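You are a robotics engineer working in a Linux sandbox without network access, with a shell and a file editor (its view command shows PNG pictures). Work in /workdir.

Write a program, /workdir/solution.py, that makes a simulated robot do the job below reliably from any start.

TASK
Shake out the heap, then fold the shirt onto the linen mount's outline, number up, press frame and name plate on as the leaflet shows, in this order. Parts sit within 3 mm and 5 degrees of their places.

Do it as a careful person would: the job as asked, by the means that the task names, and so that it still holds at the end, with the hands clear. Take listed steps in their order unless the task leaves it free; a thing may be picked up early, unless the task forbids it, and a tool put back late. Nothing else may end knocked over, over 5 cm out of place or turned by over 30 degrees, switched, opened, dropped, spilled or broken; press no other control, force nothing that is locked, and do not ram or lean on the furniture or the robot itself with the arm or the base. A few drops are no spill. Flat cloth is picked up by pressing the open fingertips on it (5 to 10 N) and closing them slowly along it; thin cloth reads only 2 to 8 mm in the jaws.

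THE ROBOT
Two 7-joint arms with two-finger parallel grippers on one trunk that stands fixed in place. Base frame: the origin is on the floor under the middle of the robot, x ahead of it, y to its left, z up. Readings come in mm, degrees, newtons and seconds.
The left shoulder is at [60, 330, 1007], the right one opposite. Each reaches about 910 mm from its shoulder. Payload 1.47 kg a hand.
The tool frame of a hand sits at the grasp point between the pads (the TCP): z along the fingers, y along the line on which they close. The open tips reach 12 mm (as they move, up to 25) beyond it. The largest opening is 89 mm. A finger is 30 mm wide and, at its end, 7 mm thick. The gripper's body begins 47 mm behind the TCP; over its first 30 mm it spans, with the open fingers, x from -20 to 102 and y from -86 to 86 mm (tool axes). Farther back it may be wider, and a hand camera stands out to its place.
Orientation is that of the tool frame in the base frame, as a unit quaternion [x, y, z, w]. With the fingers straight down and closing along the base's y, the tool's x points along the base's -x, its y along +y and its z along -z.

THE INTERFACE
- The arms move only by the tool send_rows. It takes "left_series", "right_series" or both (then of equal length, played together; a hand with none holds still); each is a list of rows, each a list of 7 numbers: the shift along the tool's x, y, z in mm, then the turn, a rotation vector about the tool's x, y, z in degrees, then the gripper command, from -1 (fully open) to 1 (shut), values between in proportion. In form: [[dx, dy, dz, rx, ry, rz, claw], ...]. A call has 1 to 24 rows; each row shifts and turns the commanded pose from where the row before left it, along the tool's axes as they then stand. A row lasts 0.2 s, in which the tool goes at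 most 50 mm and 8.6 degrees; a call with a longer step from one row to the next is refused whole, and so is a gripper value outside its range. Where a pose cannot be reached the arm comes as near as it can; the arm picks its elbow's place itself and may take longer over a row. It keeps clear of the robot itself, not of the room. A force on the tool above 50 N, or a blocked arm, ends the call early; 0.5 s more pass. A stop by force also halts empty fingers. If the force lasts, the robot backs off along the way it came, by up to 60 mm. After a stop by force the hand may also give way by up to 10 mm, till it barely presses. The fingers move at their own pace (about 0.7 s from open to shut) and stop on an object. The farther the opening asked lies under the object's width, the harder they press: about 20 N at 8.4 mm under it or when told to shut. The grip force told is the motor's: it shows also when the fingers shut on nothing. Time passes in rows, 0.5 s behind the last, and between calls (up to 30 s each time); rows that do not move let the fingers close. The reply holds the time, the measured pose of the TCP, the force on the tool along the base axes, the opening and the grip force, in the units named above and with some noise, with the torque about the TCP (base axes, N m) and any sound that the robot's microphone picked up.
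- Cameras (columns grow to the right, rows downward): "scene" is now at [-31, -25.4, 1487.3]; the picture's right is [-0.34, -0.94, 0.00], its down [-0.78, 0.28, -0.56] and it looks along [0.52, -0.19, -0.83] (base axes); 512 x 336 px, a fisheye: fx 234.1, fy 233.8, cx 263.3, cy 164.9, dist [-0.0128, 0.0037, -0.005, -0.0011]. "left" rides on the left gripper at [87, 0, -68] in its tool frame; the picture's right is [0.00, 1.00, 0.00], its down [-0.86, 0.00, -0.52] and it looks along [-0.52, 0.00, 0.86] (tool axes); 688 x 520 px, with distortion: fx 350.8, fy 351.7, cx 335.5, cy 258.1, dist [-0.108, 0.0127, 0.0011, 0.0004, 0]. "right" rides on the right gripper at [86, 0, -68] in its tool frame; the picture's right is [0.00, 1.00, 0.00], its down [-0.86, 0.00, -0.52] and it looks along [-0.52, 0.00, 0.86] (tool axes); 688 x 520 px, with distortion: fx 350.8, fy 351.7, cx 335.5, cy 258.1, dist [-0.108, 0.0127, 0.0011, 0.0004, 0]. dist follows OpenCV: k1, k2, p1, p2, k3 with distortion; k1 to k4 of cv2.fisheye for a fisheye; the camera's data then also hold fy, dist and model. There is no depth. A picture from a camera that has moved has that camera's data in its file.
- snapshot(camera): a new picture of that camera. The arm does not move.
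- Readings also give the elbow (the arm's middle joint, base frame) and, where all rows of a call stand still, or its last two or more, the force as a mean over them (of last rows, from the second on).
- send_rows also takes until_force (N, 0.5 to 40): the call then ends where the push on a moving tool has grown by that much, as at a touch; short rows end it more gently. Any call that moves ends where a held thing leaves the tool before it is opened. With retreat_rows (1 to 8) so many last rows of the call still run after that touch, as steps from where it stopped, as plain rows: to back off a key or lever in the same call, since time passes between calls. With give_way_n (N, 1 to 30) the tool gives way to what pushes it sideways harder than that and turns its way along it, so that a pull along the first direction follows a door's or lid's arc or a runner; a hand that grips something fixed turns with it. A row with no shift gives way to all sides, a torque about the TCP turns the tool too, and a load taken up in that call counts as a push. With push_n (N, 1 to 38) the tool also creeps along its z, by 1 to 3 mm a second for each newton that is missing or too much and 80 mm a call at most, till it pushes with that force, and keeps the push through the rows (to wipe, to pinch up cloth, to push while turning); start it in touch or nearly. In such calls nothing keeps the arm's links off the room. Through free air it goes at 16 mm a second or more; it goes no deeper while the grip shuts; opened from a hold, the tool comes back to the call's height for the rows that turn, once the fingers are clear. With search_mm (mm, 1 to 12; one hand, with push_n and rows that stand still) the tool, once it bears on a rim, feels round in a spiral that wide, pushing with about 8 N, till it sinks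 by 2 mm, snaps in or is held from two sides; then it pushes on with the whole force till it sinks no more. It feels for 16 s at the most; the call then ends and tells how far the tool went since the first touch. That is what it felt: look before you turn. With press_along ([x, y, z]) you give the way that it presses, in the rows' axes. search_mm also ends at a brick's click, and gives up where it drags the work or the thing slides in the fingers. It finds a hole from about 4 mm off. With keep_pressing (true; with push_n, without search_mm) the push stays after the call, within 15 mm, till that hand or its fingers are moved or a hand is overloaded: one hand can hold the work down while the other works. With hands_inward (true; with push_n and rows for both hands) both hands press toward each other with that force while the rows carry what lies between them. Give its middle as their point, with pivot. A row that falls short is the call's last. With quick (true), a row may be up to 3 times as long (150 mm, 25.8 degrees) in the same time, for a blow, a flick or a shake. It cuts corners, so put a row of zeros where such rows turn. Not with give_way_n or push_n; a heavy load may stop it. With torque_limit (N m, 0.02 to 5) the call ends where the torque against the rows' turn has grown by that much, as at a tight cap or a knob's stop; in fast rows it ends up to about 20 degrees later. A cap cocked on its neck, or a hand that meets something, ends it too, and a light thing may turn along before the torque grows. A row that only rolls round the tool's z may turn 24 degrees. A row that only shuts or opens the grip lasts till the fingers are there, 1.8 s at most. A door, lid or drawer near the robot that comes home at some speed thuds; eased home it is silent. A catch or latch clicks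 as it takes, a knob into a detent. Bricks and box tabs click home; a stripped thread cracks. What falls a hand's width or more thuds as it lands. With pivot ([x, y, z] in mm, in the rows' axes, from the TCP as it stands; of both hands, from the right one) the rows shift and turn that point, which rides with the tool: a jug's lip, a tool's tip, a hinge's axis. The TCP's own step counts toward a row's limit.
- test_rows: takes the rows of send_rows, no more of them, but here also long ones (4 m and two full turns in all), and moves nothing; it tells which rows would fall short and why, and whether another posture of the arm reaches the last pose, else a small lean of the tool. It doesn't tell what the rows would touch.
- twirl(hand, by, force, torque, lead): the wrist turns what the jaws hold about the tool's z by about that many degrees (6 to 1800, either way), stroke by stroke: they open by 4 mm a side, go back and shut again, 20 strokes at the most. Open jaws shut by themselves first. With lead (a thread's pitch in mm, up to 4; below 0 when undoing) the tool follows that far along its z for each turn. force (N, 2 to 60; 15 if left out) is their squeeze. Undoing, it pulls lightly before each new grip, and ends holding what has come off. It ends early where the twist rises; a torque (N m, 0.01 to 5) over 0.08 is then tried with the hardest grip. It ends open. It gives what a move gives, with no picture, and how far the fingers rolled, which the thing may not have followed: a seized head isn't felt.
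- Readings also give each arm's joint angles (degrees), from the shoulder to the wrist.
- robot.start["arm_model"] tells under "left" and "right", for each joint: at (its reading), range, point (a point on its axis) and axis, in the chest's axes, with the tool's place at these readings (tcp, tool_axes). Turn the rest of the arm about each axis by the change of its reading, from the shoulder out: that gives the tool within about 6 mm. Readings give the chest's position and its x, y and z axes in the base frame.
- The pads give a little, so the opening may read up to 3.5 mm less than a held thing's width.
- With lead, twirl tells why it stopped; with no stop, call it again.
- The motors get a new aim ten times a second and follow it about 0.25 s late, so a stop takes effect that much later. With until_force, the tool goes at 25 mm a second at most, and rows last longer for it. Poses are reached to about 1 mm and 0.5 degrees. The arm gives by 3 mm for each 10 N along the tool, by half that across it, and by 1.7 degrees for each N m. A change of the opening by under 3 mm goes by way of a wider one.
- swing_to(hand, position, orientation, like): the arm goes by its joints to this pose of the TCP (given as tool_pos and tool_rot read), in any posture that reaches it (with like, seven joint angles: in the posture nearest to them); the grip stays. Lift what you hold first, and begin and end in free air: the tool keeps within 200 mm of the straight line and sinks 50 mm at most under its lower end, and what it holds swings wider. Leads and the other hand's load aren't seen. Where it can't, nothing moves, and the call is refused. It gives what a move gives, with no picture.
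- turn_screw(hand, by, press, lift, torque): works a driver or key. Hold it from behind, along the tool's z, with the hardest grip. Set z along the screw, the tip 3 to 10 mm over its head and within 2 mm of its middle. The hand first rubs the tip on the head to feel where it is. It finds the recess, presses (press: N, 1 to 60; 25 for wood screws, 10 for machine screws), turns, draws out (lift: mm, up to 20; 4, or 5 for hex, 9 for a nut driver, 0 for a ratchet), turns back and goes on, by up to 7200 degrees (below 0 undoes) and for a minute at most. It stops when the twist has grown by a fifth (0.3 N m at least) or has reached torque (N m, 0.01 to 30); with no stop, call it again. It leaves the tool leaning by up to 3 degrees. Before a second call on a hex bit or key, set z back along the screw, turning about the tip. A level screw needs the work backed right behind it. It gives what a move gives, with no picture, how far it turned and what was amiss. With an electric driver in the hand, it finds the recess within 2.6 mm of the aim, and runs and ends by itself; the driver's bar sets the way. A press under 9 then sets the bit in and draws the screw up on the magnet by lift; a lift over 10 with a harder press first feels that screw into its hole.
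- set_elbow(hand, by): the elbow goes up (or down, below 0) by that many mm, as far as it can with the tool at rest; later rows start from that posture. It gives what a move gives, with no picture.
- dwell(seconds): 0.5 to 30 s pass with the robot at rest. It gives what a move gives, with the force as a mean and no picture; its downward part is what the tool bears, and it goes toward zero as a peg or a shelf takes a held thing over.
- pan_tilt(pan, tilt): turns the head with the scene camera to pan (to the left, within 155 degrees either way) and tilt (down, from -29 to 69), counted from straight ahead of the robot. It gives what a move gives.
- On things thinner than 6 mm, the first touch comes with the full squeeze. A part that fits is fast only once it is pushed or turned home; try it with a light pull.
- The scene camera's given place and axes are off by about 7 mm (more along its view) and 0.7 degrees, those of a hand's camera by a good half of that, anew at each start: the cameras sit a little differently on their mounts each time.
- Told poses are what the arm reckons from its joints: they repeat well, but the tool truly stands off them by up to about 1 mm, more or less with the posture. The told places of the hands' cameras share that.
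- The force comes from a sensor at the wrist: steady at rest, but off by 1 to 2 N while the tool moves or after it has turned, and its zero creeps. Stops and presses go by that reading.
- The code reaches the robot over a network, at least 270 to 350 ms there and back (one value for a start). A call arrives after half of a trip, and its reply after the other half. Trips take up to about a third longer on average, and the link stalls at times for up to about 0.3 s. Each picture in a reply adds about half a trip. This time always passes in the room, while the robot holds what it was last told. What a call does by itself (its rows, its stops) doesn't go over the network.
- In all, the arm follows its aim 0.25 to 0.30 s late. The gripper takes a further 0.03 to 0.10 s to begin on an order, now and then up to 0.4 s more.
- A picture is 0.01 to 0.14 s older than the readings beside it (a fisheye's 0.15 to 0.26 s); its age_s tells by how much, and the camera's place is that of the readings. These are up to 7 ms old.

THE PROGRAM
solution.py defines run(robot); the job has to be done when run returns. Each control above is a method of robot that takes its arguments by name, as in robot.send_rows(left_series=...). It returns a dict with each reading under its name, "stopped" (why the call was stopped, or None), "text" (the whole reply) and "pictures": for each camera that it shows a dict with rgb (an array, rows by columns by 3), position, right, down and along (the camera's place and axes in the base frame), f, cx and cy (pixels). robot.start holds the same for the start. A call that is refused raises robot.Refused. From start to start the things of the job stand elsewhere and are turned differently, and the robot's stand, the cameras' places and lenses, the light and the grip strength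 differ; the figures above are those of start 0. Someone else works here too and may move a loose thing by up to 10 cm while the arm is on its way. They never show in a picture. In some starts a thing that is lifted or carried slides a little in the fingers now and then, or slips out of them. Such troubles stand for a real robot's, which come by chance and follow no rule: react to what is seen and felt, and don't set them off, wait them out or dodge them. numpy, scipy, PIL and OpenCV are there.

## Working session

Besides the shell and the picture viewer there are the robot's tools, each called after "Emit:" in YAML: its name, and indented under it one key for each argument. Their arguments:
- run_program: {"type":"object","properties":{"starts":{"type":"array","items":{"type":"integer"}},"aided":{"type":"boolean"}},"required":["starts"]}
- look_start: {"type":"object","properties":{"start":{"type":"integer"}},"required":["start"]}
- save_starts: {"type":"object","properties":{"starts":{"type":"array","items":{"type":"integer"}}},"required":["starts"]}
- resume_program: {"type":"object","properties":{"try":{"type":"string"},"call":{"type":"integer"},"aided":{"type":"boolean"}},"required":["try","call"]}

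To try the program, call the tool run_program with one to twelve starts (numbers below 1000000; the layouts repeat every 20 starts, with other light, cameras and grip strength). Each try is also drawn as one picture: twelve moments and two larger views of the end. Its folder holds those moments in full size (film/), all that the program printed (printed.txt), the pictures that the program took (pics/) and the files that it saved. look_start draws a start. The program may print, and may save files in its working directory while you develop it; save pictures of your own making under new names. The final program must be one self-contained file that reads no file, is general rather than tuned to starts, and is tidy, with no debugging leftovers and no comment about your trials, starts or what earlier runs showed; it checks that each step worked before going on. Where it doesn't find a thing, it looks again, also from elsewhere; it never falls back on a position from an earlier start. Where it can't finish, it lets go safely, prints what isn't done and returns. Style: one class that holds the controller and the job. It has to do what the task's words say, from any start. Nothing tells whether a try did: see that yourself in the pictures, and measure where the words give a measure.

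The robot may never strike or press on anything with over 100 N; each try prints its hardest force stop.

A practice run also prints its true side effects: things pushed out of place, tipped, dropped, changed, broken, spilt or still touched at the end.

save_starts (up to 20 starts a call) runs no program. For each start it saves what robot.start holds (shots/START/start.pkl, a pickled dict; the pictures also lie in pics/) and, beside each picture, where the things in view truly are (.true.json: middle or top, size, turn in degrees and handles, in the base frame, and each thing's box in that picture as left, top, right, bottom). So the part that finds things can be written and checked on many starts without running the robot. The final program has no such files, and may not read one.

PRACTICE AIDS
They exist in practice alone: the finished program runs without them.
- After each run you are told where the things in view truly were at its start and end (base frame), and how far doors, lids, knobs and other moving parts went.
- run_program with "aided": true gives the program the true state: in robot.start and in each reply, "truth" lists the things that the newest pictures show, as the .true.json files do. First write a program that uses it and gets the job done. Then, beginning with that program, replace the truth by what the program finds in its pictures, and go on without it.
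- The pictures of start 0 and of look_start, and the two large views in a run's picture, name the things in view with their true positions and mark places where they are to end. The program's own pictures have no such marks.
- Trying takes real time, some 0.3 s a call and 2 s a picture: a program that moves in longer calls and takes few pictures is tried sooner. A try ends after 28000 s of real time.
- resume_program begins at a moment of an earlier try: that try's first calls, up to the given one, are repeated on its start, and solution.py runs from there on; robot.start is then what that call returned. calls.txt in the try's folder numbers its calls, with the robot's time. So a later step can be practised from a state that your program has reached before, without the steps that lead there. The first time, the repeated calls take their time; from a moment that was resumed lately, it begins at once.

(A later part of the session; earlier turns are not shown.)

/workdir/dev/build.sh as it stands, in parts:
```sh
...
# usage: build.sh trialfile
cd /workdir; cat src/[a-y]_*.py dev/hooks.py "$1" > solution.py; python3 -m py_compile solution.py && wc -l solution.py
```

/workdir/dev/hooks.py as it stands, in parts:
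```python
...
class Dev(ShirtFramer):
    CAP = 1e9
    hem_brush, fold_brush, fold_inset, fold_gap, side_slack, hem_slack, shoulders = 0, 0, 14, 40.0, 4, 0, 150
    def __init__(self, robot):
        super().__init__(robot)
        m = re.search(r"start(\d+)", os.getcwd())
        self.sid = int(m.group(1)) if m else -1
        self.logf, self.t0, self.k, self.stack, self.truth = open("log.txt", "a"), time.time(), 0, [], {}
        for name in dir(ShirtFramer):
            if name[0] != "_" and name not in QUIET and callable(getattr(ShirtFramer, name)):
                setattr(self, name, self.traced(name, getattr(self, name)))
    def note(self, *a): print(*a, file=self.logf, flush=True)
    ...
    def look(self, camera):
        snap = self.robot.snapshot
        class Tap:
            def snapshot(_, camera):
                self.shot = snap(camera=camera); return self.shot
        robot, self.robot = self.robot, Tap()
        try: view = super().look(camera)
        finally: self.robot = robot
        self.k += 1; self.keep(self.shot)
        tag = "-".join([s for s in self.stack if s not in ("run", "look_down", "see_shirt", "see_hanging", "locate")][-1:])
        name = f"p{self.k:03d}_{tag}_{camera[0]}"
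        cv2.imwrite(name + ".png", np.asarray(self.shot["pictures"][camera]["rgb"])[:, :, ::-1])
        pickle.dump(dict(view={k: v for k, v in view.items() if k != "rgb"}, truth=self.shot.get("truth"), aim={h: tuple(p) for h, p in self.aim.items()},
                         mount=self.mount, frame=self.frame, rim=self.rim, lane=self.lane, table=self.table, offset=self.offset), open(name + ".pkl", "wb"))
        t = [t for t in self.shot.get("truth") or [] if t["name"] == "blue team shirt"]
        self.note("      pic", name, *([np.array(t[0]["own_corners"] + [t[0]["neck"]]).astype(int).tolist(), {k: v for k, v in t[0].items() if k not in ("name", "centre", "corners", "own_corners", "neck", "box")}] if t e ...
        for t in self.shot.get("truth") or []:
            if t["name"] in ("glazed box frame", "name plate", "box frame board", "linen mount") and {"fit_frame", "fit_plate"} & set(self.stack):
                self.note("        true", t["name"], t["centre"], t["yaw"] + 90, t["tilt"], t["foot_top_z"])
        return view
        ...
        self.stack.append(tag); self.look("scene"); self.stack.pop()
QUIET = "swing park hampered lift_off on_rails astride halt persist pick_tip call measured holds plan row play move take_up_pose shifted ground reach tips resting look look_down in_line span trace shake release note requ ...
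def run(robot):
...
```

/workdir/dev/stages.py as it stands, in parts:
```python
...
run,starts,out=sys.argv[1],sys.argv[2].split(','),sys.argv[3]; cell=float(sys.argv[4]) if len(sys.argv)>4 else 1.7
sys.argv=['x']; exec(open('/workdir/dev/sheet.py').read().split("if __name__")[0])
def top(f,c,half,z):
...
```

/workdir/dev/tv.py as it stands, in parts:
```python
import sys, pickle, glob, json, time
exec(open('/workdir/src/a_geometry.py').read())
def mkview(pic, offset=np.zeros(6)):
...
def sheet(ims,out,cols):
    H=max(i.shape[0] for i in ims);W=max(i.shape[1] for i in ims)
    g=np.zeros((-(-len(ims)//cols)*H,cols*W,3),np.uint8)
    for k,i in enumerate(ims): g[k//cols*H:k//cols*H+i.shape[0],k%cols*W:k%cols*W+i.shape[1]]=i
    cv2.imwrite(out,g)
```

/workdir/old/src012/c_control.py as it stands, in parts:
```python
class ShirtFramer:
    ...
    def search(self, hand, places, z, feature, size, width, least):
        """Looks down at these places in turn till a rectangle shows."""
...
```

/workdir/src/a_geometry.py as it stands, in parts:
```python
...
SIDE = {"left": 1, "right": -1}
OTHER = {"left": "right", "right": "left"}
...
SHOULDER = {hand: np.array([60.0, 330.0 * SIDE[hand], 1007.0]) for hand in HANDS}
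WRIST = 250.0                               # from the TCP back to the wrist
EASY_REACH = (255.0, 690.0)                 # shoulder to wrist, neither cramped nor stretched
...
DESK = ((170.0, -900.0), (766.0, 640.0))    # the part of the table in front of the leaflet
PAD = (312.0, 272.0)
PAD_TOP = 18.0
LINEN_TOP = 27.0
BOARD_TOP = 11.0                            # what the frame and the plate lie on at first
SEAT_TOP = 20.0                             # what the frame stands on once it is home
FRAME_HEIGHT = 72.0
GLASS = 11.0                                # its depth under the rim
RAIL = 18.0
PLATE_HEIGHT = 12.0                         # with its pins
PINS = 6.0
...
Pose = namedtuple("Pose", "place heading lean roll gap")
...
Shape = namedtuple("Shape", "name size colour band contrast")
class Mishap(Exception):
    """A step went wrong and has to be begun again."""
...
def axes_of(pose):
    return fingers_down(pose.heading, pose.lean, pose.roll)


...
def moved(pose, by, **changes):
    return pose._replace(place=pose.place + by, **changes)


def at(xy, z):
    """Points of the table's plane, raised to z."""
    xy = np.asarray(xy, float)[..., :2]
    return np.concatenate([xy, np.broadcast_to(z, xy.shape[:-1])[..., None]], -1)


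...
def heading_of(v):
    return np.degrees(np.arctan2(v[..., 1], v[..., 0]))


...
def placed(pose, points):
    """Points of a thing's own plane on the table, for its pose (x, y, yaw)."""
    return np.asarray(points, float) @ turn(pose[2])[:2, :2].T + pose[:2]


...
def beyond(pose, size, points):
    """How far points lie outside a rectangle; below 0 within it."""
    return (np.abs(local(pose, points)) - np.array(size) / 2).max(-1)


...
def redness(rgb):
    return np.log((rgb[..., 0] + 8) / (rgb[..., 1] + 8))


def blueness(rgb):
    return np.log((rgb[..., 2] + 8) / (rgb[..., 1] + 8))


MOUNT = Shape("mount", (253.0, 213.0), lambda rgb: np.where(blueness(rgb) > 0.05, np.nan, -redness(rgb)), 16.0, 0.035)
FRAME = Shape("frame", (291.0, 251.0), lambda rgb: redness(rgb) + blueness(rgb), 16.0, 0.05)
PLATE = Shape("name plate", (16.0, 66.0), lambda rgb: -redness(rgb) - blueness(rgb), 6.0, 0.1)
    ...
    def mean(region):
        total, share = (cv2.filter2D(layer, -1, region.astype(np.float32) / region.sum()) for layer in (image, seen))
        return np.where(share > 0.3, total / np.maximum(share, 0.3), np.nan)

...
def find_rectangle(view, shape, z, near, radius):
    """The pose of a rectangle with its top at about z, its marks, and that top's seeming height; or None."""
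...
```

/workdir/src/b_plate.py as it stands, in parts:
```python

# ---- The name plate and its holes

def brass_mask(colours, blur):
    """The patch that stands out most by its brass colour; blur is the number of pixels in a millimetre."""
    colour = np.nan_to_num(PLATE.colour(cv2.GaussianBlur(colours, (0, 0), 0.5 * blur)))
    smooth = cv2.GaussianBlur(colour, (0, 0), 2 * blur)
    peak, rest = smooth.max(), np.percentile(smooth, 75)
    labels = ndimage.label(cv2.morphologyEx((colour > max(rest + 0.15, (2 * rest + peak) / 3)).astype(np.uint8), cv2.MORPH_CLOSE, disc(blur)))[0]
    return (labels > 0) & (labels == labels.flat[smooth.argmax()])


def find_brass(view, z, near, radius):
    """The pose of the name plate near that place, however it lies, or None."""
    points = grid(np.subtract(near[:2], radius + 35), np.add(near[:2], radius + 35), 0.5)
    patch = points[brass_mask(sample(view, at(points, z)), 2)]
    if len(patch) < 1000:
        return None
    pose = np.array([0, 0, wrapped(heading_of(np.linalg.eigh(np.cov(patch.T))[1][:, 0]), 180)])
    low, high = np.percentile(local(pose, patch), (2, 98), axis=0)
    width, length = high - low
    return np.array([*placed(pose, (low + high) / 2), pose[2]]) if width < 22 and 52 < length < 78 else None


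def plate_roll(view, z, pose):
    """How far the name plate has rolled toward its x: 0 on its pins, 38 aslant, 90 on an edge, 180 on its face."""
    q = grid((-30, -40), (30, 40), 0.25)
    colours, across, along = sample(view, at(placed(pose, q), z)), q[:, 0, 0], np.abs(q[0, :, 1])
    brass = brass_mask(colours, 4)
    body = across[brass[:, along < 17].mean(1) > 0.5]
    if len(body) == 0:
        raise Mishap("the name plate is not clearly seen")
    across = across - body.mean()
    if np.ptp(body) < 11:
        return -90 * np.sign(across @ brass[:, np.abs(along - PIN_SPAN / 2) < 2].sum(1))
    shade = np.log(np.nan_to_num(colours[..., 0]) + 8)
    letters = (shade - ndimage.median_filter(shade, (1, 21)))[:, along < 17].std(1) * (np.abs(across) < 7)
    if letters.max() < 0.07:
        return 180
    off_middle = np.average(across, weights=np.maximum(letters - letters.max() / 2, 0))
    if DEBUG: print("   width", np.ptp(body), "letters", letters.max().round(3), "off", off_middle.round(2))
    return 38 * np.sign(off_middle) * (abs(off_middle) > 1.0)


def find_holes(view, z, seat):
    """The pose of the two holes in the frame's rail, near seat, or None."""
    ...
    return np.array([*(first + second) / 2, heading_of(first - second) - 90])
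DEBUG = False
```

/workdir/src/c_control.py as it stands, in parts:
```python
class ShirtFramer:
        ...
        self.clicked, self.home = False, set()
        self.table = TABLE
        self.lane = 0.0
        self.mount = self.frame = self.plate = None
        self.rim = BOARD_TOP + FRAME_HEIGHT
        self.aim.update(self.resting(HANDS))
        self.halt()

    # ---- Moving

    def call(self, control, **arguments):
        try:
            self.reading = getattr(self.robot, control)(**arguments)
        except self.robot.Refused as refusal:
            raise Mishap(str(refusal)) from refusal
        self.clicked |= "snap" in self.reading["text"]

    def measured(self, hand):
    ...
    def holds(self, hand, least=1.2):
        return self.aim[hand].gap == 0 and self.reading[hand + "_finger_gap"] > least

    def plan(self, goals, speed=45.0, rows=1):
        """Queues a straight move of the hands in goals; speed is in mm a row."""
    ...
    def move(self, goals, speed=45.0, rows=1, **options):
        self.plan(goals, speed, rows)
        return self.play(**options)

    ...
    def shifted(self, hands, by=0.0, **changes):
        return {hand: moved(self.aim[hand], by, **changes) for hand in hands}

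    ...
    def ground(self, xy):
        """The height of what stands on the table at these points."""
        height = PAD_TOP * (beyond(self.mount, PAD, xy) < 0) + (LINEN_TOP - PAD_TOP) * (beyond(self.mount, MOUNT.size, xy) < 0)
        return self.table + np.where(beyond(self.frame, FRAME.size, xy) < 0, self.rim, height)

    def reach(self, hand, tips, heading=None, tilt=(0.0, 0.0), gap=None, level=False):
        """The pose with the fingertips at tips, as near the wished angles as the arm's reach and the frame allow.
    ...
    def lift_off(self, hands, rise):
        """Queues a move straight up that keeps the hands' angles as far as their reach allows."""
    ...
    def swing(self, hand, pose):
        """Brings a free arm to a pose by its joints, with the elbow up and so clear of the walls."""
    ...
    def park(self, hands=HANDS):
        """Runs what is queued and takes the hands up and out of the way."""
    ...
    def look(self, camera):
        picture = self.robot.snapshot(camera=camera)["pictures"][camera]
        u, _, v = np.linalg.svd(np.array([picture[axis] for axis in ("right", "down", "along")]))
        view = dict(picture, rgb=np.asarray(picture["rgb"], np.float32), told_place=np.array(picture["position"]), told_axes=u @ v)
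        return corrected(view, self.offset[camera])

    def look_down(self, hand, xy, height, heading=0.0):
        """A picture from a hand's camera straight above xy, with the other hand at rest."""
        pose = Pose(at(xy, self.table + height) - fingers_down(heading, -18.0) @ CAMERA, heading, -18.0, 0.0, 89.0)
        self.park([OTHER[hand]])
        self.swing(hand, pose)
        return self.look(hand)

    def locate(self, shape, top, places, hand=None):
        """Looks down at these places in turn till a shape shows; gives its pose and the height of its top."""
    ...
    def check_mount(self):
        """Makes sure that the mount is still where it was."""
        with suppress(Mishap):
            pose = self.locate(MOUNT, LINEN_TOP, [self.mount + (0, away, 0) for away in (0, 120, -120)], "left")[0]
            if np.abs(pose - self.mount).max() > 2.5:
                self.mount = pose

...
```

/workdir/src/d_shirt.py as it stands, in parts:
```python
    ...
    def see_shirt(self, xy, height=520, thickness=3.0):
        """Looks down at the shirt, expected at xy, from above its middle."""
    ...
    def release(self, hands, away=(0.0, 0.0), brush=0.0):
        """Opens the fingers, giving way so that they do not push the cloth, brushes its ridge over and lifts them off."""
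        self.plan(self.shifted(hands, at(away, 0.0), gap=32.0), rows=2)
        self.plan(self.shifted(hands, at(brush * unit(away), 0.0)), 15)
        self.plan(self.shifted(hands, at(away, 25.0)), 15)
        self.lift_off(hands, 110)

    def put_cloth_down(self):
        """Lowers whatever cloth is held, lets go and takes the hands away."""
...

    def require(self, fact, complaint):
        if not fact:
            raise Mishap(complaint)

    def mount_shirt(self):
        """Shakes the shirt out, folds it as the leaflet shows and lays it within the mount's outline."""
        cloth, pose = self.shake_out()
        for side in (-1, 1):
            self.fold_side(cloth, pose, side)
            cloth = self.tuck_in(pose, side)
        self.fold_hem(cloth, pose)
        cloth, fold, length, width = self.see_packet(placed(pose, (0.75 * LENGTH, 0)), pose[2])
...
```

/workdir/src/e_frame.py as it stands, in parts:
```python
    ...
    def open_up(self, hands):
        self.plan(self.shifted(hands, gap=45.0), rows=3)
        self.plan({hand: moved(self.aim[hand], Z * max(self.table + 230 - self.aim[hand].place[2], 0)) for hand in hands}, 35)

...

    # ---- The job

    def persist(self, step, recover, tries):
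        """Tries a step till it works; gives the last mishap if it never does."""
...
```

View /tmp/a.png

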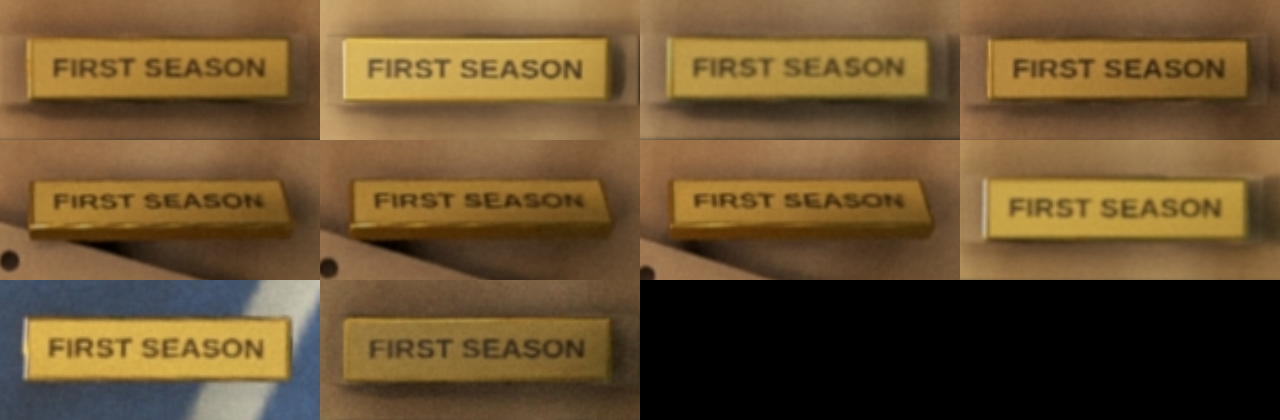

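```bash
cd /workdir; python3 - <<'E'
import re
def sub(f,a,b):
    s=open(f).read(); assert s.count(a)==1,(f,a,s.count(a)); open(f,'w').write(s.replace(a,b))
sub('src/b_plate.py','''    letters = (shade - ndimage.median_filter(shade, (1, 21)))[:, along < 17].std(1) * (np.abs(across) < 7)
    if letters.max() < 0.07:
        return 180
    off_middle = np.average(across, weights=np.maximum(letters - letters.max() / 2, 0))
    if DEBUG: print("   width", np.ptp(body), "letters", letters.max().round(3), "off", off_middle.round(2))
    return 38 * np.sign(off_middle) * (abs(off_middle) > 1.0)
''','''    letters = (shade - ndimage.median_filter(shade, (1, 21)))[:, along < 17].std(1) * (np.abs(across) < 6.5)
    if letters.max() < 0.07:
        return 180
    line = across[letters > 0.45 * letters.max()] - 0.35
    off_middle, shrunk = (line.min() + line.max()) / 2, 4.5 - np.ptp(line)
    return 38 * np.sign(off_middle) if abs(off_middle) + shrunk > 1.7 else 0
''')
sub('src/b_plate.py','DEBUG = False\n','')
sub('src/a_geometry.py','''PAD = (312.0, 272.0)
''','')
sub('src/a_geometry.py','''FRAME = Shape(''','''PAD = Shape("mount's pad", (312.0, 272.0), lambda rgb: np.where(blueness(rgb) > 0.05, np.nan, redness(rgb)), 10.0, 0.08)
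FRAME = Shape(''')
for f in ('src/c_control.py','src/d_shirt.py'):
    s=open(f).read(); s=s.replace('PAD[1]','PAD.size[1]').replace(', PAD, ',', PAD.size, '); open(f,'w').write(s)
s=open('dev/sheet.py').read().replace(',PAD,',',PAD.size,'); open('dev/sheet.py','w').write(s)
sub('src/c_control.py','''self.locate(MOUNT, LINEN_TOP, [self.mount + (0, away, 0) for away in (0, 120, -120)], "left")[0]''','''self.locate(PAD, PAD_TOP, [self.mount + (0, away, 0) for away in (0, 120, -120)], "left")[0]''')
s=open('src/e_frame.py').read()
a=s.index('    # ---- The name plate'); b=s.index('    # ---- The job')
new='''    # ---- The name plate

    def find_plate(self):
        """Looks for the plate where it was last, then all along its way; sets its pose and gives what it lies on."""
        way = [(x, self.mount[1] - away) for x in (280, 500) for away in range(0, 900, 170)]
        for xy in [self.plate[:2], *sorted(way, key=lambda xy: np.linalg.norm(xy - self.plate[:2]))]:
            hand = "left" if xy[1] > 0 else "right"
            floor = max(self.ground(np.array(xy)) - self.table, BOARD_TOP)
            view = self.look_down(hand, xy, floor + 300, heading_of(np.subtract(xy, SHOULDER[hand][:2])) + 130 * SIDE[hand])
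            pose = find_brass(view, self.table + floor + PLATE_HEIGHT, xy, 110)
            if pose is not None:
                self.plate = pose
                on_glass = beyond(self.frame, FRAME.size, pose[:2]) < -RAIL
                return max(self.ground(pose[:2]) - GLASS * on_glass, self.table + BOARD_TOP)
        raise Mishap("the name plate is not found")

    def astride(self, hand, plate, height, gap=0.0):
        """A leaning pose with the fingers' lower corners at that height beside a plate; the camera looks straight down."""
        return Pose(at(plate, height + 28.7), plate[2] - 90.0 * SIDE[hand], -30.0, 0.0, gap)

    def examine_plate(self):
        """Looks at the loose plate from close by; gives the hand that did, what the plate lies on and its roll."""
        floor = self.find_plate()
        pose = self.astride("right", self.plate, floor)
        hand = "right" if np.linalg.norm(pose.place - WRIST * axes_of(pose)[:, 2] - SHOULDER["right"]) > EASY_REACH[0] else "left"
        self.park()
        self.swing(hand, self.astride(hand, self.plate, floor + 160, 60.0))
        self.plan({hand: self.astride(hand, self.plate, floor + 60, 60.0)})
        self.move(self.shifted([hand]), rows=2)
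        view = self.look(hand)
        self.plate = self.found(find_brass(view, floor + PLATE_HEIGHT - 2, self.plate, 20), "the name plate is not under the fingers")
        return hand, floor, plate_roll(view, floor + PLATE_HEIGHT - 2, self.plate)

    def feel_down(self, hand, depth):
        if not self.move(self.shifted([hand], -depth * Z), 3, until_force=2.5):
            raise Mishap("nothing is felt under the hand")

    def roll_plate(self, floor, roll):
        """Takes a toppled plate by its ends and sets it down on the free table, rolled on toward the robot."""
        hand = "left" if self.plate[1] > 150 else "right"
        ahead, by = {180: (0.0, 90), 90: (13.0, 90), 38: (5.0, 38)}.get(roll, (5.0, 90))
        grip = Pose(at(placed(self.plate, (ahead + 0.5, 0)), floor + 45), self.plate[2], 25.0, 0.0, 76.0)
        self.park()
        self.swing(hand, moved(grip, 130 * Z))
        self.move({hand: grip}, 20)
        self.feel_down(hand, 45)
        self.plan(self.shifted([hand], 3 * Z), rows=2)
        self.plan(self.shifted([hand], gap=0.0), rows=3)
        self.move(self.shifted([hand]), rows=2)
        self.require(self.holds(hand, PLATE.size[1] - 6), "the fingers missed the name plate")
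        place = np.array([540.0, self.mount[1] - 300, self.table + 62])
        self.plan(self.shifted([hand], 28 * Z), 10)
        self.plan({hand: self.aim[hand]._replace(place=at(place, self.aim[hand].place[2]), heading=0.0)}, 30)
        self.plate = at(place, 0.0)
        self.move({hand: Pose(place, 0.0, 25.0 - by, 0.0, 0.0)}, 20)
        self.feel_down(hand, 50)
        self.plan(self.shifted([hand], gap=68.0), rows=2)
        self.plan(self.shifted([hand], gap=80.0), rows=3)
        self.plan(self.shifted([hand], 40 * Z), 10)
        self.park()

    def pick_plate(self, hand, floor):
        """Feels down to what the plate stands on, then grips it just above its pins and their slightly wider holder."""
        self.move({hand: self.astride(hand, self.plate, floor + 20, 36.0)}, 12)
        self.feel_down(hand, 38)
        for rise in (PINS, 1.2, 1.2):
            self.plan(self.shifted([hand], gap=30.0), rows=2)
            self.plan(self.shifted([hand], rise * Z), rows=2)
            self.plan(self.shifted([hand], gap=0.0), rows=3)
            self.move(self.shifted([hand]), rows=3)
            if not self.holds(hand, PLATE.size[0] + 1):
                break
        self.require(self.holds(hand, 8) and not self.holds(hand, PLATE.size[0] + 1), "the fingers missed the name plate")

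    def aim_plate(self, hand, seat):
        """Sees the held plate and its holes in one picture, and gives the place that brings them together."""
        rim = self.table + self.rim
        beside = np.array([*placed(seat, (40, 45 * SIDE[hand])), seat[2]])
        self.plan({hand: self.astride(hand, beside, rim + 16)}, 25)
        self.move(self.shifted([hand]), rows=3)
        view = self.look(hand)
        held = self.found(find_rectangle(view, PLATE, rim + 16 + PLATE_HEIGHT - PINS, beside, 20), "the name plate is not seen in the fingers")
        holes = self.found(find_holes(view, rim, seat), "the frame's holes are not seen")
        return np.array([*holes[:2], seat[2]]) + beside - held[0]

    def seat_plate(self, hand, seat):
        """Feels the held plate's pins into their holes in the near rail."""
        rim = self.table + self.rim
        for _ in range(3):
            target = self.aim_plate(hand, seat)
            self.plan({hand: self.astride(hand, target, rim + 16)}, 15)
            self.plan({hand: self.astride(hand, target, rim + PINS + 4)}, 5)
            self.move(self.shifted([hand]), rows=2)
            self.move(self.shifted([hand], -14 * Z), 1.5, until_force=2)
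            if self.aim[hand].place[2] > self.astride(hand, seat, rim + PINS / 2).place[2]:
                self.move(self.shifted([hand]), rows=3, push_n=self.search_push, search_mm=4, press_along=(-axes_of(self.aim[hand])[2]).tolist())
            if self.clicked or self.aim[hand].place[2] < self.astride(hand, seat, rim + PINS / 2).place[2]:
                return
            self.plan(self.shifted([hand], 10 * Z), 5)
        self.move({hand: self.astride(hand, seat + (60, 0, 0), rim + 18)}, 15)
        raise Mishap("the name plate's pins do not find their holes")

    def carry_plate(self, hand, floor, seat):
        rim = self.table + self.rim
        self.move(self.shifted([hand], 12 * Z), 3)
        if self.plate[1] < seat[1] - 270:
            self.plan({hand: self.astride(hand, self.plate + (90 * (self.plate[0] < 330), 60, 0), floor + 18)}, 30)
            self.move({hand: self.astride(hand, seat + (90, -230, 0), floor + 18)}, 30)
            self.plate = seat + (70, -170, 0)
            self.plan({hand: self.astride(hand, seat + (50, -200, 0), rim + 16)}, 30)
        else:
            self.plan({hand: self.astride(hand, self.plate, rim + 16)}, 15)
        self.move({hand: self.astride(hand, seat + (40, 45 * SIDE[hand], 0), rim + 16)}, 30)
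        self.plate = seat

    def stand_plate(self):
        """Makes sure that the plate stands on its pins; gives the hand that is above it, and what it stands on."""
        for _ in range(7):
            hand, floor, roll = self.examine_plate()
            if roll == 0:
                return hand, floor
            self.roll_plate(floor, roll)
        raise Mishap("the name plate does not stand on its pins")

    def fit_plate(self):
        """Carries the name plate to the frame's near rail and presses it on."""
        self.rim = SEAT_TOP + FRAME_HEIGHT
        seat = np.array([*placed(self.frame, ((RAIL - FRAME.size[0] - 1) / 2, 0)), self.frame[2]])
        hand, floor = self.stand_plate()
        self.clicked = False
        self.pick_plate(hand, floor)
        self.carry_plate(hand, floor, seat)
        self.seat_plate(hand, seat)
        self.press_plate(hand, seat)

    def press_plate(self, hand, seat):
        rim = self.table + self.rim
        self.plan(self.shifted([hand], gap=30.0), rows=3)
        self.plan(self.shifted([hand], 16 * Z), 8)
        self.move(self.shifted([hand], gap=0.0), rows=4)
        for force in (15, 28):
            if not self.clicked:
                self.move(self.shifted([hand], -18 * Z), 2, until_force=force)
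                self.move(self.shifted([hand], 8 * Z))
        self.open_up([hand])
        self.park()

'''
open('src/e_frame.py','w').write(s[:a]+new+s[b:])
sub('src/d_shirt.py','''    def require(self, fact, complaint):
        if not fact:
            raise Mishap(complaint)

''','')
sub('src/c_control.py','''    # ---- Moving
''','''    def require(self, fact, complaint):
        if not fact:
            raise Mishap(complaint)

    def found(self, thing, complaint):
        if thing is None:
            raise Mishap(complaint)
        return thing

    # ---- Moving
''')
sub('dev/hooks.py','shake release note require"','shake release note require found feel_down"')
sub('dev/hooks.py','    CAP = 1e9\n','    CAP = 1e9\n    search_push = 5\n')
sub('dev/hooks.py','{"fit_frame", "fit_plate"}','{"fit_frame", "fit_plate", "stand_plate", "press_plate", "examine_plate"}')
E
cat > dev/t5.py <<'E'
ORDER = list(range(60, 72))
class Trial(Dev):
    CAP = 2000
    def aside(self):
        for _ in range(3):
            try:
                cloth = self.see_shirt(np.array([440, self.lane]))
                self.park(); spot = cloth.points.mean(0)
                self.move({"left": self.reach("left", at(spot, self.table + 130), gap=60.0, level=True)}, 90)
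                self.move(self.shifted(["left"], -100 * Z), 20)
                self.plan(self.shifted(["left"], gap=0.0), rows=4)
                self.lift_off(["left"], 330)
                self.plan({"left": self.reach("left", at((660, self.mount[1] + 10), self.table + 380))}, 70)
                self.plan(self.shifted(["left"]), rows=2)
                self.plan({"left": self.reach("left", at((690, self.mount[1] + 10), self.table + 60))}, 70)
                self.release(["left"]); self.park()
                break
            except Mishap: self.put_cloth_down()
    def heard(self):
        m = re.search(r"heard: (.*)", self.reading["text"]); return m.group(1) if m else ""
    def over(self, hand, q, top):
        spot = np.array([*placed(self.frame, q), self.frame[2]])
        if hand == "right" or q[0] < -100: pose = self.astride(hand, spot, top + 8)
        else: pose = Pose(at(spot, top + 8 + 28.7), 90.0, 30.0 * 0 + 15, 0.0, 0.0)
        if self.aim[hand].place[2] > top + 200: self.swing(hand, moved(pose, 110 * Z))
        else: self.plan({hand: moved(self.aim[hand], 40 * Z)}); self.plan({hand: moved(pose, 45 * Z)})
        self.move({hand: pose}, 12)
        self.move(self.shifted([hand], -22 * Z), 1, until_force=1.5)
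    def down(self, hand): return (-axes_of(self.aim[hand])[2]).tolist()
    def ramp(self, tag, hand, q, top, forces, stop):
        self.over(hand, q, top); out = [("touch", self.heard())]
        for f in forces:
            if stop in out[-1][1]: break
            self.move(self.shifted([hand]), rows=3, push_n=f, press_along=self.down(hand))
            out.append((f, self.heard()))
        self.move(self.shifted([hand], 12 * Z), 4)
        out.append(("off", self.heard()))
        self.note("RAMP", tag, [o for o in out if o[1]], "up to", out[-2][0])
    def hold(self, q, top, force):
        self.over("left", q, top)
        self.move(self.shifted(["left"]), rows=3, push_n=force, press_along=self.down("left"), keep_pressing=True)
        self.note("RAMP hold", q, force, self.heard())
    def press_plate(self, hand, seat):
        rim = self.table + self.rim
        self.note("RAMP inserted", hand, self.heard(), self.clicked)
        self.plan(self.shifted([hand], gap=30.0), rows=3)
        self.plan(self.shifted([hand], 16 * Z), 8)
        self.move(self.shifted([hand], gap=0.0), rows=4)
        self.ramp("plate", hand, (-137, 0), rim + 6, (2, 3, 4, 5, 6, 8, 10, 12, 15, 18, 22, 26, 30), "pop")
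        if hand == "left": self.park()
        order = [("glass", "right", (0, 0), rim - GLASS), ("plate", hand, (-137, 0), rim + 6)][::1 if self.sid % 2 else -1]
        for tag, h, q, top in order:
            self.park([OTHER[h]])
            self.ramp(tag + " after", h, q, top, (2, 3, 4, 5, 6, 8, 10, 12), "snap")
        self.park([OTHER[hand]])
        self.over(hand, (-137, 0), rim + 6)
        self.move(self.shifted([hand], 3 * Z)); self.move(self.shifted([hand], gap=30.0), rows=3)
        self.move(self.shifted([hand], -8 * Z), 2); self.move(self.shifted([hand], gap=0.0), rows=5)
        z0 = self.aim[hand].place[2]
        for f in (2, 2, 2, 3, 4):
            touched = self.move(self.shifted([hand], 6 * Z), 0.5, until_force=f)
            self.note("RAMP pull", f, touched, self.heard(), round(self.aim[hand].place[2] - z0, 1), self.reading[hand + "_force"], self.reading[hand + "_finger_gap"])
            self.look(hand)
            if not touched: break
        self.move(self.shifted([hand], (z0 - self.aim[hand].place[2]) * Z), 1, until_force=3)
        self.open_up([hand]); self.park()
    def run(self):
        k = ORDER.index(self.sid) if self.sid in ORDER else 0
        self.note(self.persist(self.survey, self.halt, 3))
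        self.aside()
        m = self.persist(self.fit_frame, self.set_down, 5); self.note("RESULT", m)
        if m: return
        self.rim = SEAT_TOP + FRAME_HEIGHT; rim = self.table + self.rim
        big = (3, 5, 7, 9, 12, 15, 18, 22, 26, 30)
        def frame_tests():
            self.park()
            for rep in range(2):
                if rep and k % 2: self.hold((90, 60), rim - GLASS, 10)
                self.ramp("rail", "right", (-137, -50), rim, big, "pop")
                if rep and k % 2: self.move(self.shifted(["left"], 30 * Z)); self.park(["left"])
                self.ramp("glass", "right", (0, 0), rim - GLASS, (2, 3, 4, 5, 6, 8, 10, 12, 18, 25), "snap")
            self.park()
        if k < 6: self.note(self.persist(frame_tests, self.set_down, 1))
        def drop(roll):
            hand, floor = self.stand_plate()
            self.pick_plate(hand, floor)
            self.move(self.shifted([hand], 14 * Z), 4)
            spot = np.array([(300, 380, 500)[k % 3], self.mount[1] - (560, 420, 330)[k % 3], (-12, 0, 15, 5)[k % 4]])
            self.plate = spot
            self.move({hand: self.astride(hand, spot, self.table + 50)._replace(roll=roll)}, 30)
            self.move(self.shifted([hand], gap=60.0), rows=3)
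            self.park()
        for roll in ((20, -20), (-20, 10), (-8, 25))[k // 4][:1 if k < 6 else 2]:
            self.note("DROP", self.persist(lambda: drop(roll), self.set_down, 3))
        self.search_push = (3, 5, 8)[k % 3]
        m = self.persist(self.fit_plate, self.set_down, 4)
        print("plate", m); self.note("RESULT", m)
E
dev/build.sh dev/t5.py; sed -n 1,133p dev/mock.py | head -140
```

```text
1492 solution.py
"""Crude stand-in for the robot: catches coding and sign errors. usage: mock.py start [init]"""
import sys, os, json, pickle, time, numpy as np, cv2
from scipy.spatial.transform import Rotation as Rot
from scipy.sparse import csr_matrix
from scipy.sparse.csgraph import dijkstra
sys.path.insert(0, '/workdir'); sys.path.insert(0, '/workdir/dev')
import solution as S
from kin import Kin
H = S.HANDS
POLY = np.array([(0,-152),(255,-152),(245,-205),(325,-240),(385,-160),(405,-70),(392,0),(405,70),(385,160),(325,240),(245,205),(255,152),(0,152)], np.float32)
class Sheet:
    def __init__(s, pose):
        from scipy.spatial import Delaunay
        pts = [a + (b - a) * t for a, b in zip(POLY, np.roll(POLY, -1, 0)) for t in np.arange(0, 1, 1 / max(1, round(np.linalg.norm(b - a) / 24)))]
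        pts += [(u, v) for i, u in enumerate(np.arange(20, 400, 21)) for v in np.arange(-240 + 12 * (i % 2), 241, 24) if cv2.pointPolygonTest(POLY, (float(u), float(v)), True) > 12]
        s.uv = np.array(pts, float); T = Delaunay(s.uv).simplices
        s.T = np.array([t for t in T if cv2.pointPolygonTest(POLY, tuple(map(float, s.uv[t].mean(0))), True) > 1])
        E = {tuple(sorted((t[i], t[(i + 1) % 3]))) for t in s.T for i in range(3)}; s.E = np.array(list(E))
        s.L = np.linalg.norm(s.uv[s.E[:, 0]] - s.uv[s.E[:, 1]], axis=1); n = len(s.uv)
        s.D = np.linalg.norm(s.uv[:, None] - s.uv[None], axis=2)
        B = np.argwhere(np.triu((s.D > 35) & (s.D < 50))); s.E = np.vstack([s.E, B]); s.w = np.r_[np.ones(len(s.L)), np.full(len(B), 0.012)]
        s.L = s.D[s.E[:, 0], s.E[:, 1]]; m = len(s.E)
        s.A = csr_matrix((np.r_[np.ones(m), -np.ones(m)], (np.r_[s.E[:, 0], s.E[:, 1]], np.r_[np.arange(m), np.arange(m)])), (n, m))
        s.p = S.at(S.placed(np.array(pose), s.uv), 742.); s.v = np.zeros_like(s.p); s.held = {}; s.awake = 0; s.face = 1; s.layer = np.zeros(n)
        s.marks = [np.linalg.norm(s.uv - q, axis=1).argmin() for q in ((0,-152),(0,152),(325,-240),(325,240),(392,0))]
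    def step(s, tips, ground, dt=0.01):
        old = s.p.copy(); s.v *= 0.95; s.v[:, 2] -= 9810 * dt; s.p = s.p + s.v * dt; g = np.minimum(ground(old[:, :2]) + 2, old[:, 2] + 1)
        for it in range(10):
            d = s.p[s.E[:, 1]] - s.p[s.E[:, 0]]; l = np.linalg.norm(d, axis=1) + 1e-9
            s.p += 0.28 * (s.A @ (d * (s.w * (1 - s.L / l))[:, None]))
            for h, (idx, off) in s.held.items():
                for i, o in zip(idx, off):
                    if i == idx[0]:
                        r = s.p - tips[h]; l = np.linalg.norm(r, axis=1) + 1e-9; s.p -= r * (np.maximum(l - s.D[i] - 10, 0) / l)[:, None]
                s.p[idx] = tips[h] + off
            on = s.p[:, 2] < g; s.p[on, 2] = g[on]
        slip = s.p[on, :2] - old[on, :2]; l = np.linalg.norm(slip, axis=1, keepdims=True) + 1e-9
        s.p[on, :2] -= slip * np.minimum(1, 0.9 / l)
        s.v = (s.p - old) / dt; up = s.p[:, 2] > g + 8; s.clock = getattr(s, 'clock', 0) + dt; s.layer[up] = s.clock
class Robot:
    class Refused(Exception): pass
    def __init__(s, sid, init):
        s.start = pickle.load(open(f'/workdir/shots/{sid%20}/start.pkl', 'rb')); T = {t['name']: t for t in json.load(open(f'/workdir/shots/{sid%20}/pics/000_scene.true.json'))['things']}
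        s.mount = np.array([*T['linen mount']['centre'][:2], 0.]); f = T['glazed box frame']; s.frame = np.array([*f['centre'][:2], f['yaw'] + 90])
        s.pose = {h: (np.array(s.start[h + '_tool_pos']), Rot.from_quat(s.start[h + '_tool_rot']).as_matrix()) for h in H}; s.gap = dict.fromkeys(H, 89.); s.t = 0
        s.scene = pickle.load(open('/workdir/runs/005_start0/p004_start_s.pkl', 'rb'))['pic']; s.kin = {h: Kin(s.start, h) for h in H}; s.q = {h: np.array([10, -20, 0, 110, 0, 90, 95.]) for h in H}
        y = s.mount[1] - 350; s.cloth = c = Sheet({'flat': (690, y, 180), 'up': (300, y, 0), 'down': (300, y, 0), 'heap': (250, y, 10)}[init])
        if init in ('flat', 'down'): c.face = -1
        if init == 'heap':
            c.p[:, 2] += 200; c.held = {'left': ([150], np.zeros((1, 3)))}
            for k in range(300): c.step({'left': np.array([400, y, 1200 - 1.4 * k])}, s.ground)
            c.held = {}
            for k in range(50): c.step({}, s.ground)
    def ground(s, xy):
        return 740 + np.where(S.beyond(s.frame, S.FRAME.size, xy) < 0, 83, 18 * (S.beyond(s.mount, S.PAD, xy) < 0) + 9 * (S.beyond(s.mount, S.MOUNT.size, xy) < 0))
    def tips(s): return {h: p + 24.5 * R[:, 2] for h, (p, R) in s.pose.items()}
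    def truth(s):
        m = s.cloth.p[s.cloth.marks].round().tolist(); return [dict(name='blue team shirt', own_corners=m[:4], neck=m[4])]
    def reply(s, stopped=None, text=''):
        r = dict(stopped=stopped, text='clock: 0' + text, clock=round(s.t, 1), truth=s.truth())
        for h in H:
            r.update({h + '_tool_pos': s.pose[h][0].tolist(), h + '_tool_rot': Rot.from_matrix(s.pose[h][1]).as_quat().tolist(), h + '_force': [0, 0, 0], h + '_finger_force': 20 * (s.gap[h] < 1), h + '_ft_torque': [0, 0, 0],
                      h + '_finger_gap': 5. if h in s.cloth.held else s.gap[h], h + '_joint angles': s.q[h].tolist(), h + '_elbow': [0, 0, 0]})
        return r
    def swing_to(s, hand, position, orientation, like=None):
        s.pose[hand] = np.array(position), Rot.from_quat(orientation).as_matrix(); return s.reply()
    def pan_tilt(s, pan, tilt): return s.reply()
    def dwell(s, seconds): return s.reply()
    def settle(s, before, n=20):
        c = s.cloth; after = s.tips(); s.t += n * 0.01
        if c.held: c.awake = 6
        if c.awake:
            c.awake -= 1
            for k in range(n): c.step({h: before[h] + (after[h] - before[h]) * (k + 1) / n for h in H}, s.ground)
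    def send_rows(s, left_series=None, right_series=None, quick=False, until_force=None, push_n=None, **kw):
        ser = {h: v for h, v in (('left', left_series), ('right', right_series)) if v}; json.dumps([ser, kw]); text = ''; c = s.cloth
        A = np.array(list(ser.values())); k = 3 if quick else 1
        assert A.shape[1] <= 24 and np.linalg.norm(A[..., :3], axis=-1).max() <= 50 * k and np.linalg.norm(A[..., 3:6], axis=-1).max() <= 8.6 * k and not (quick and push_n), A
        if push_n:
            for h in ser:
                p, R = s.pose[h]; t = s.tips()[h]; s.pose[h] = p + R[:, 2] * (t[2] - s.ground(t[:2]) - 3) / -R[2, 2], R
        stopped = None
        for i in range(A.shape[1]):
            before = s.tips()
            for h, rows in ser.items():
                p, R = s.pose[h]; r = np.array(rows[i]); s.pose[h] = p, R = p + R @ r[:3], R @ Rot.from_rotvec(r[3:6], degrees=True).as_matrix(); gap = (1 - r[6]) * 44.5; t = s.tips()[h]
                if gap < 1 and s.gap[h] >= 1:
                    d = np.linalg.norm(c.p - t, axis=1); idx = np.argsort(d)[:(d < 24).sum()]
                    if len(idx): c.held[h] = (idx, (c.p[idx] - t) * 0.6)
                if gap > 10: c.held.pop(h, None)
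                s.gap[h] = gap
                s.q[h], e, a = s.kin[h].ik(p, R, s.q[h], iters=19, rest=np.array([10, -20, 0, 110, 0, 90, 0.]))
                if e > 4 or a > 2: text += f'\nWARN {h} row {i} ik {e:.0f} {a:.0f}'
                span = np.linalg.norm(p - 250 * R[:, 2] - S.SHOULDER[h])
                if not 225 < span < 722: text += f'\nWARN {h} row {i} span {span:.0f}'
                body = np.vstack([p + S.BODY @ R.T, t]); 
                if (body[:, 2] < s.ground(body[:, :2]) - 1).any(): text += f'\nWARN {h} row {i} hits'
            chains = [np.array([p + R @ q for q in ((0, 0, -60), (60, 0, -75), (0, 45, -65), (0, -45, -65), (0, 0, -150), (0, 0, -250))]) for p, R in s.pose.values()]
            d = np.linalg.norm(chains[0][:, None] - chains[1][None], axis=2).min()
            if d < 100: text += f'\nWARN row {i} hands {d:.0f}'
            s.settle(before)
            if until_force:
                t = s.tips()
                if len(c.held) == 2 and np.linalg.norm(t['left'] - t['right']) > c.D[c.held['left'][0][0], c.held['right'][0][0]] + 10 or any(t[h][2] < s.ground(t[h][:2]) + 1 for h in ser):
                    stopped = 'the force on the tool changed by as much as was asked'; break
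        for k in range(4): s.settle(s.tips())
        if 'WARN' in text: print(round(s.t), text.replace('\n', '|')[:200])
        return s.reply(stopped, text)
    def snapshot(s, camera):
        if camera == 'scene': pic = dict(s.scene)
        else:
            p, R = s.pose[camera]; pic = dict(s.start['pictures'][camera], position=p + R @ S.CAMERA, right=R[:, 1], down=R @ [-0.857, 0, -0.515], along=R @ [-0.515, 0, 0.857])
        v = dict(pic, place=np.array(pic['position']), axes=np.array([pic['right'], pic['down'], pic['along']])); im = np.zeros_like(pic['rgb']); im[:] = (120, 140, 120)
        def fill(P, col):
            if ((P - v['place']) @ v['axes'][2] > 30).all():
                q = S.project(v, P)
                if np.ptp(q, axis=0).max() < 900: cv2.fillPoly(im, [np.clip(q * 16, -1e6, 1e6).astype(np.int32)], col, cv2.LINE_AA, 4)
        def rect(pose, size, z, col):
            C = np.array([(1, 1), (1, -1), (-1, -1), (-1, 1)]) * size / 2
            fill(S.at(S.placed(pose, [a + (b - a) * t for a, b in zip(C, np.roll(C, -1, 0)) for t in np.arange(0, 1, .1)]), z), col)
        rect(s.mount, S.PAD, 758., (200, 150, 95)); rect(s.mount, S.MOUNT.size, 767., (190, 170, 135)); rect(s.mount, np.add((226,186), 1), 767., (120, 105, 85)); rect(s.mount, np.add((226,186), -3), 767., (190, 170, 135))
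        for z in np.linspace(751, 823, 12): rect(s.frame, S.FRAME.size, z, (52, 42, 44))
        rect(s.frame, np.add(S.FRAME.size, -50), 812., (150, 115, 75))
        c = s.cloth; P = c.p[c.T]; mid = P.mean(1); n = np.cross(P[:, 1] - P[:, 0], P[:, 2] - P[:, 0]); n /= np.linalg.norm(n, axis=1, keepdims=True) + 1e-9; uv = c.uv[c.T].mean(1)
        front = ((v['place'] - mid) * n).sum(1) * c.face > 0; low = mid[:, 2] < s.ground(mid[:, :2]) + 8
        for k in np.argsort(np.where(low, c.layer[c.T].mean(1) - 1e5, -np.linalg.norm(mid - v['place'], axis=1))):
            white = front[k] and 260 < uv[k, 0] < 330 and abs(uv[k, 1]) < 25
            fill(P[k], (220, 220, 220) if white else tuple(np.array((70, 95, 145.)) * (0.75 + 0.2 * abs(n[k, 2]) + 0.12 * front[k])))
        s.t += 0.4
        return dict(pictures={camera: dict(pic, rgb=im)}, truth=s.truth(), clock=s.t)
if __name__ == '__main__':
    sid = int(sys.argv[1]); d = f'/tmp/mock/m_start{sid}'; os.system(f'rm -rf {d}; mkdir -p {d}'); os.chdir(d)
    S.run(Robot(sid, sys.argv[2]))
```

```bash
cd /workdir; sed -i 's/S\.PAD,/S.PAD.size,/g' dev/mock.py; python3 -m pyflakes solution.py 2>/dev/null | head
```

```text
(no output)
```

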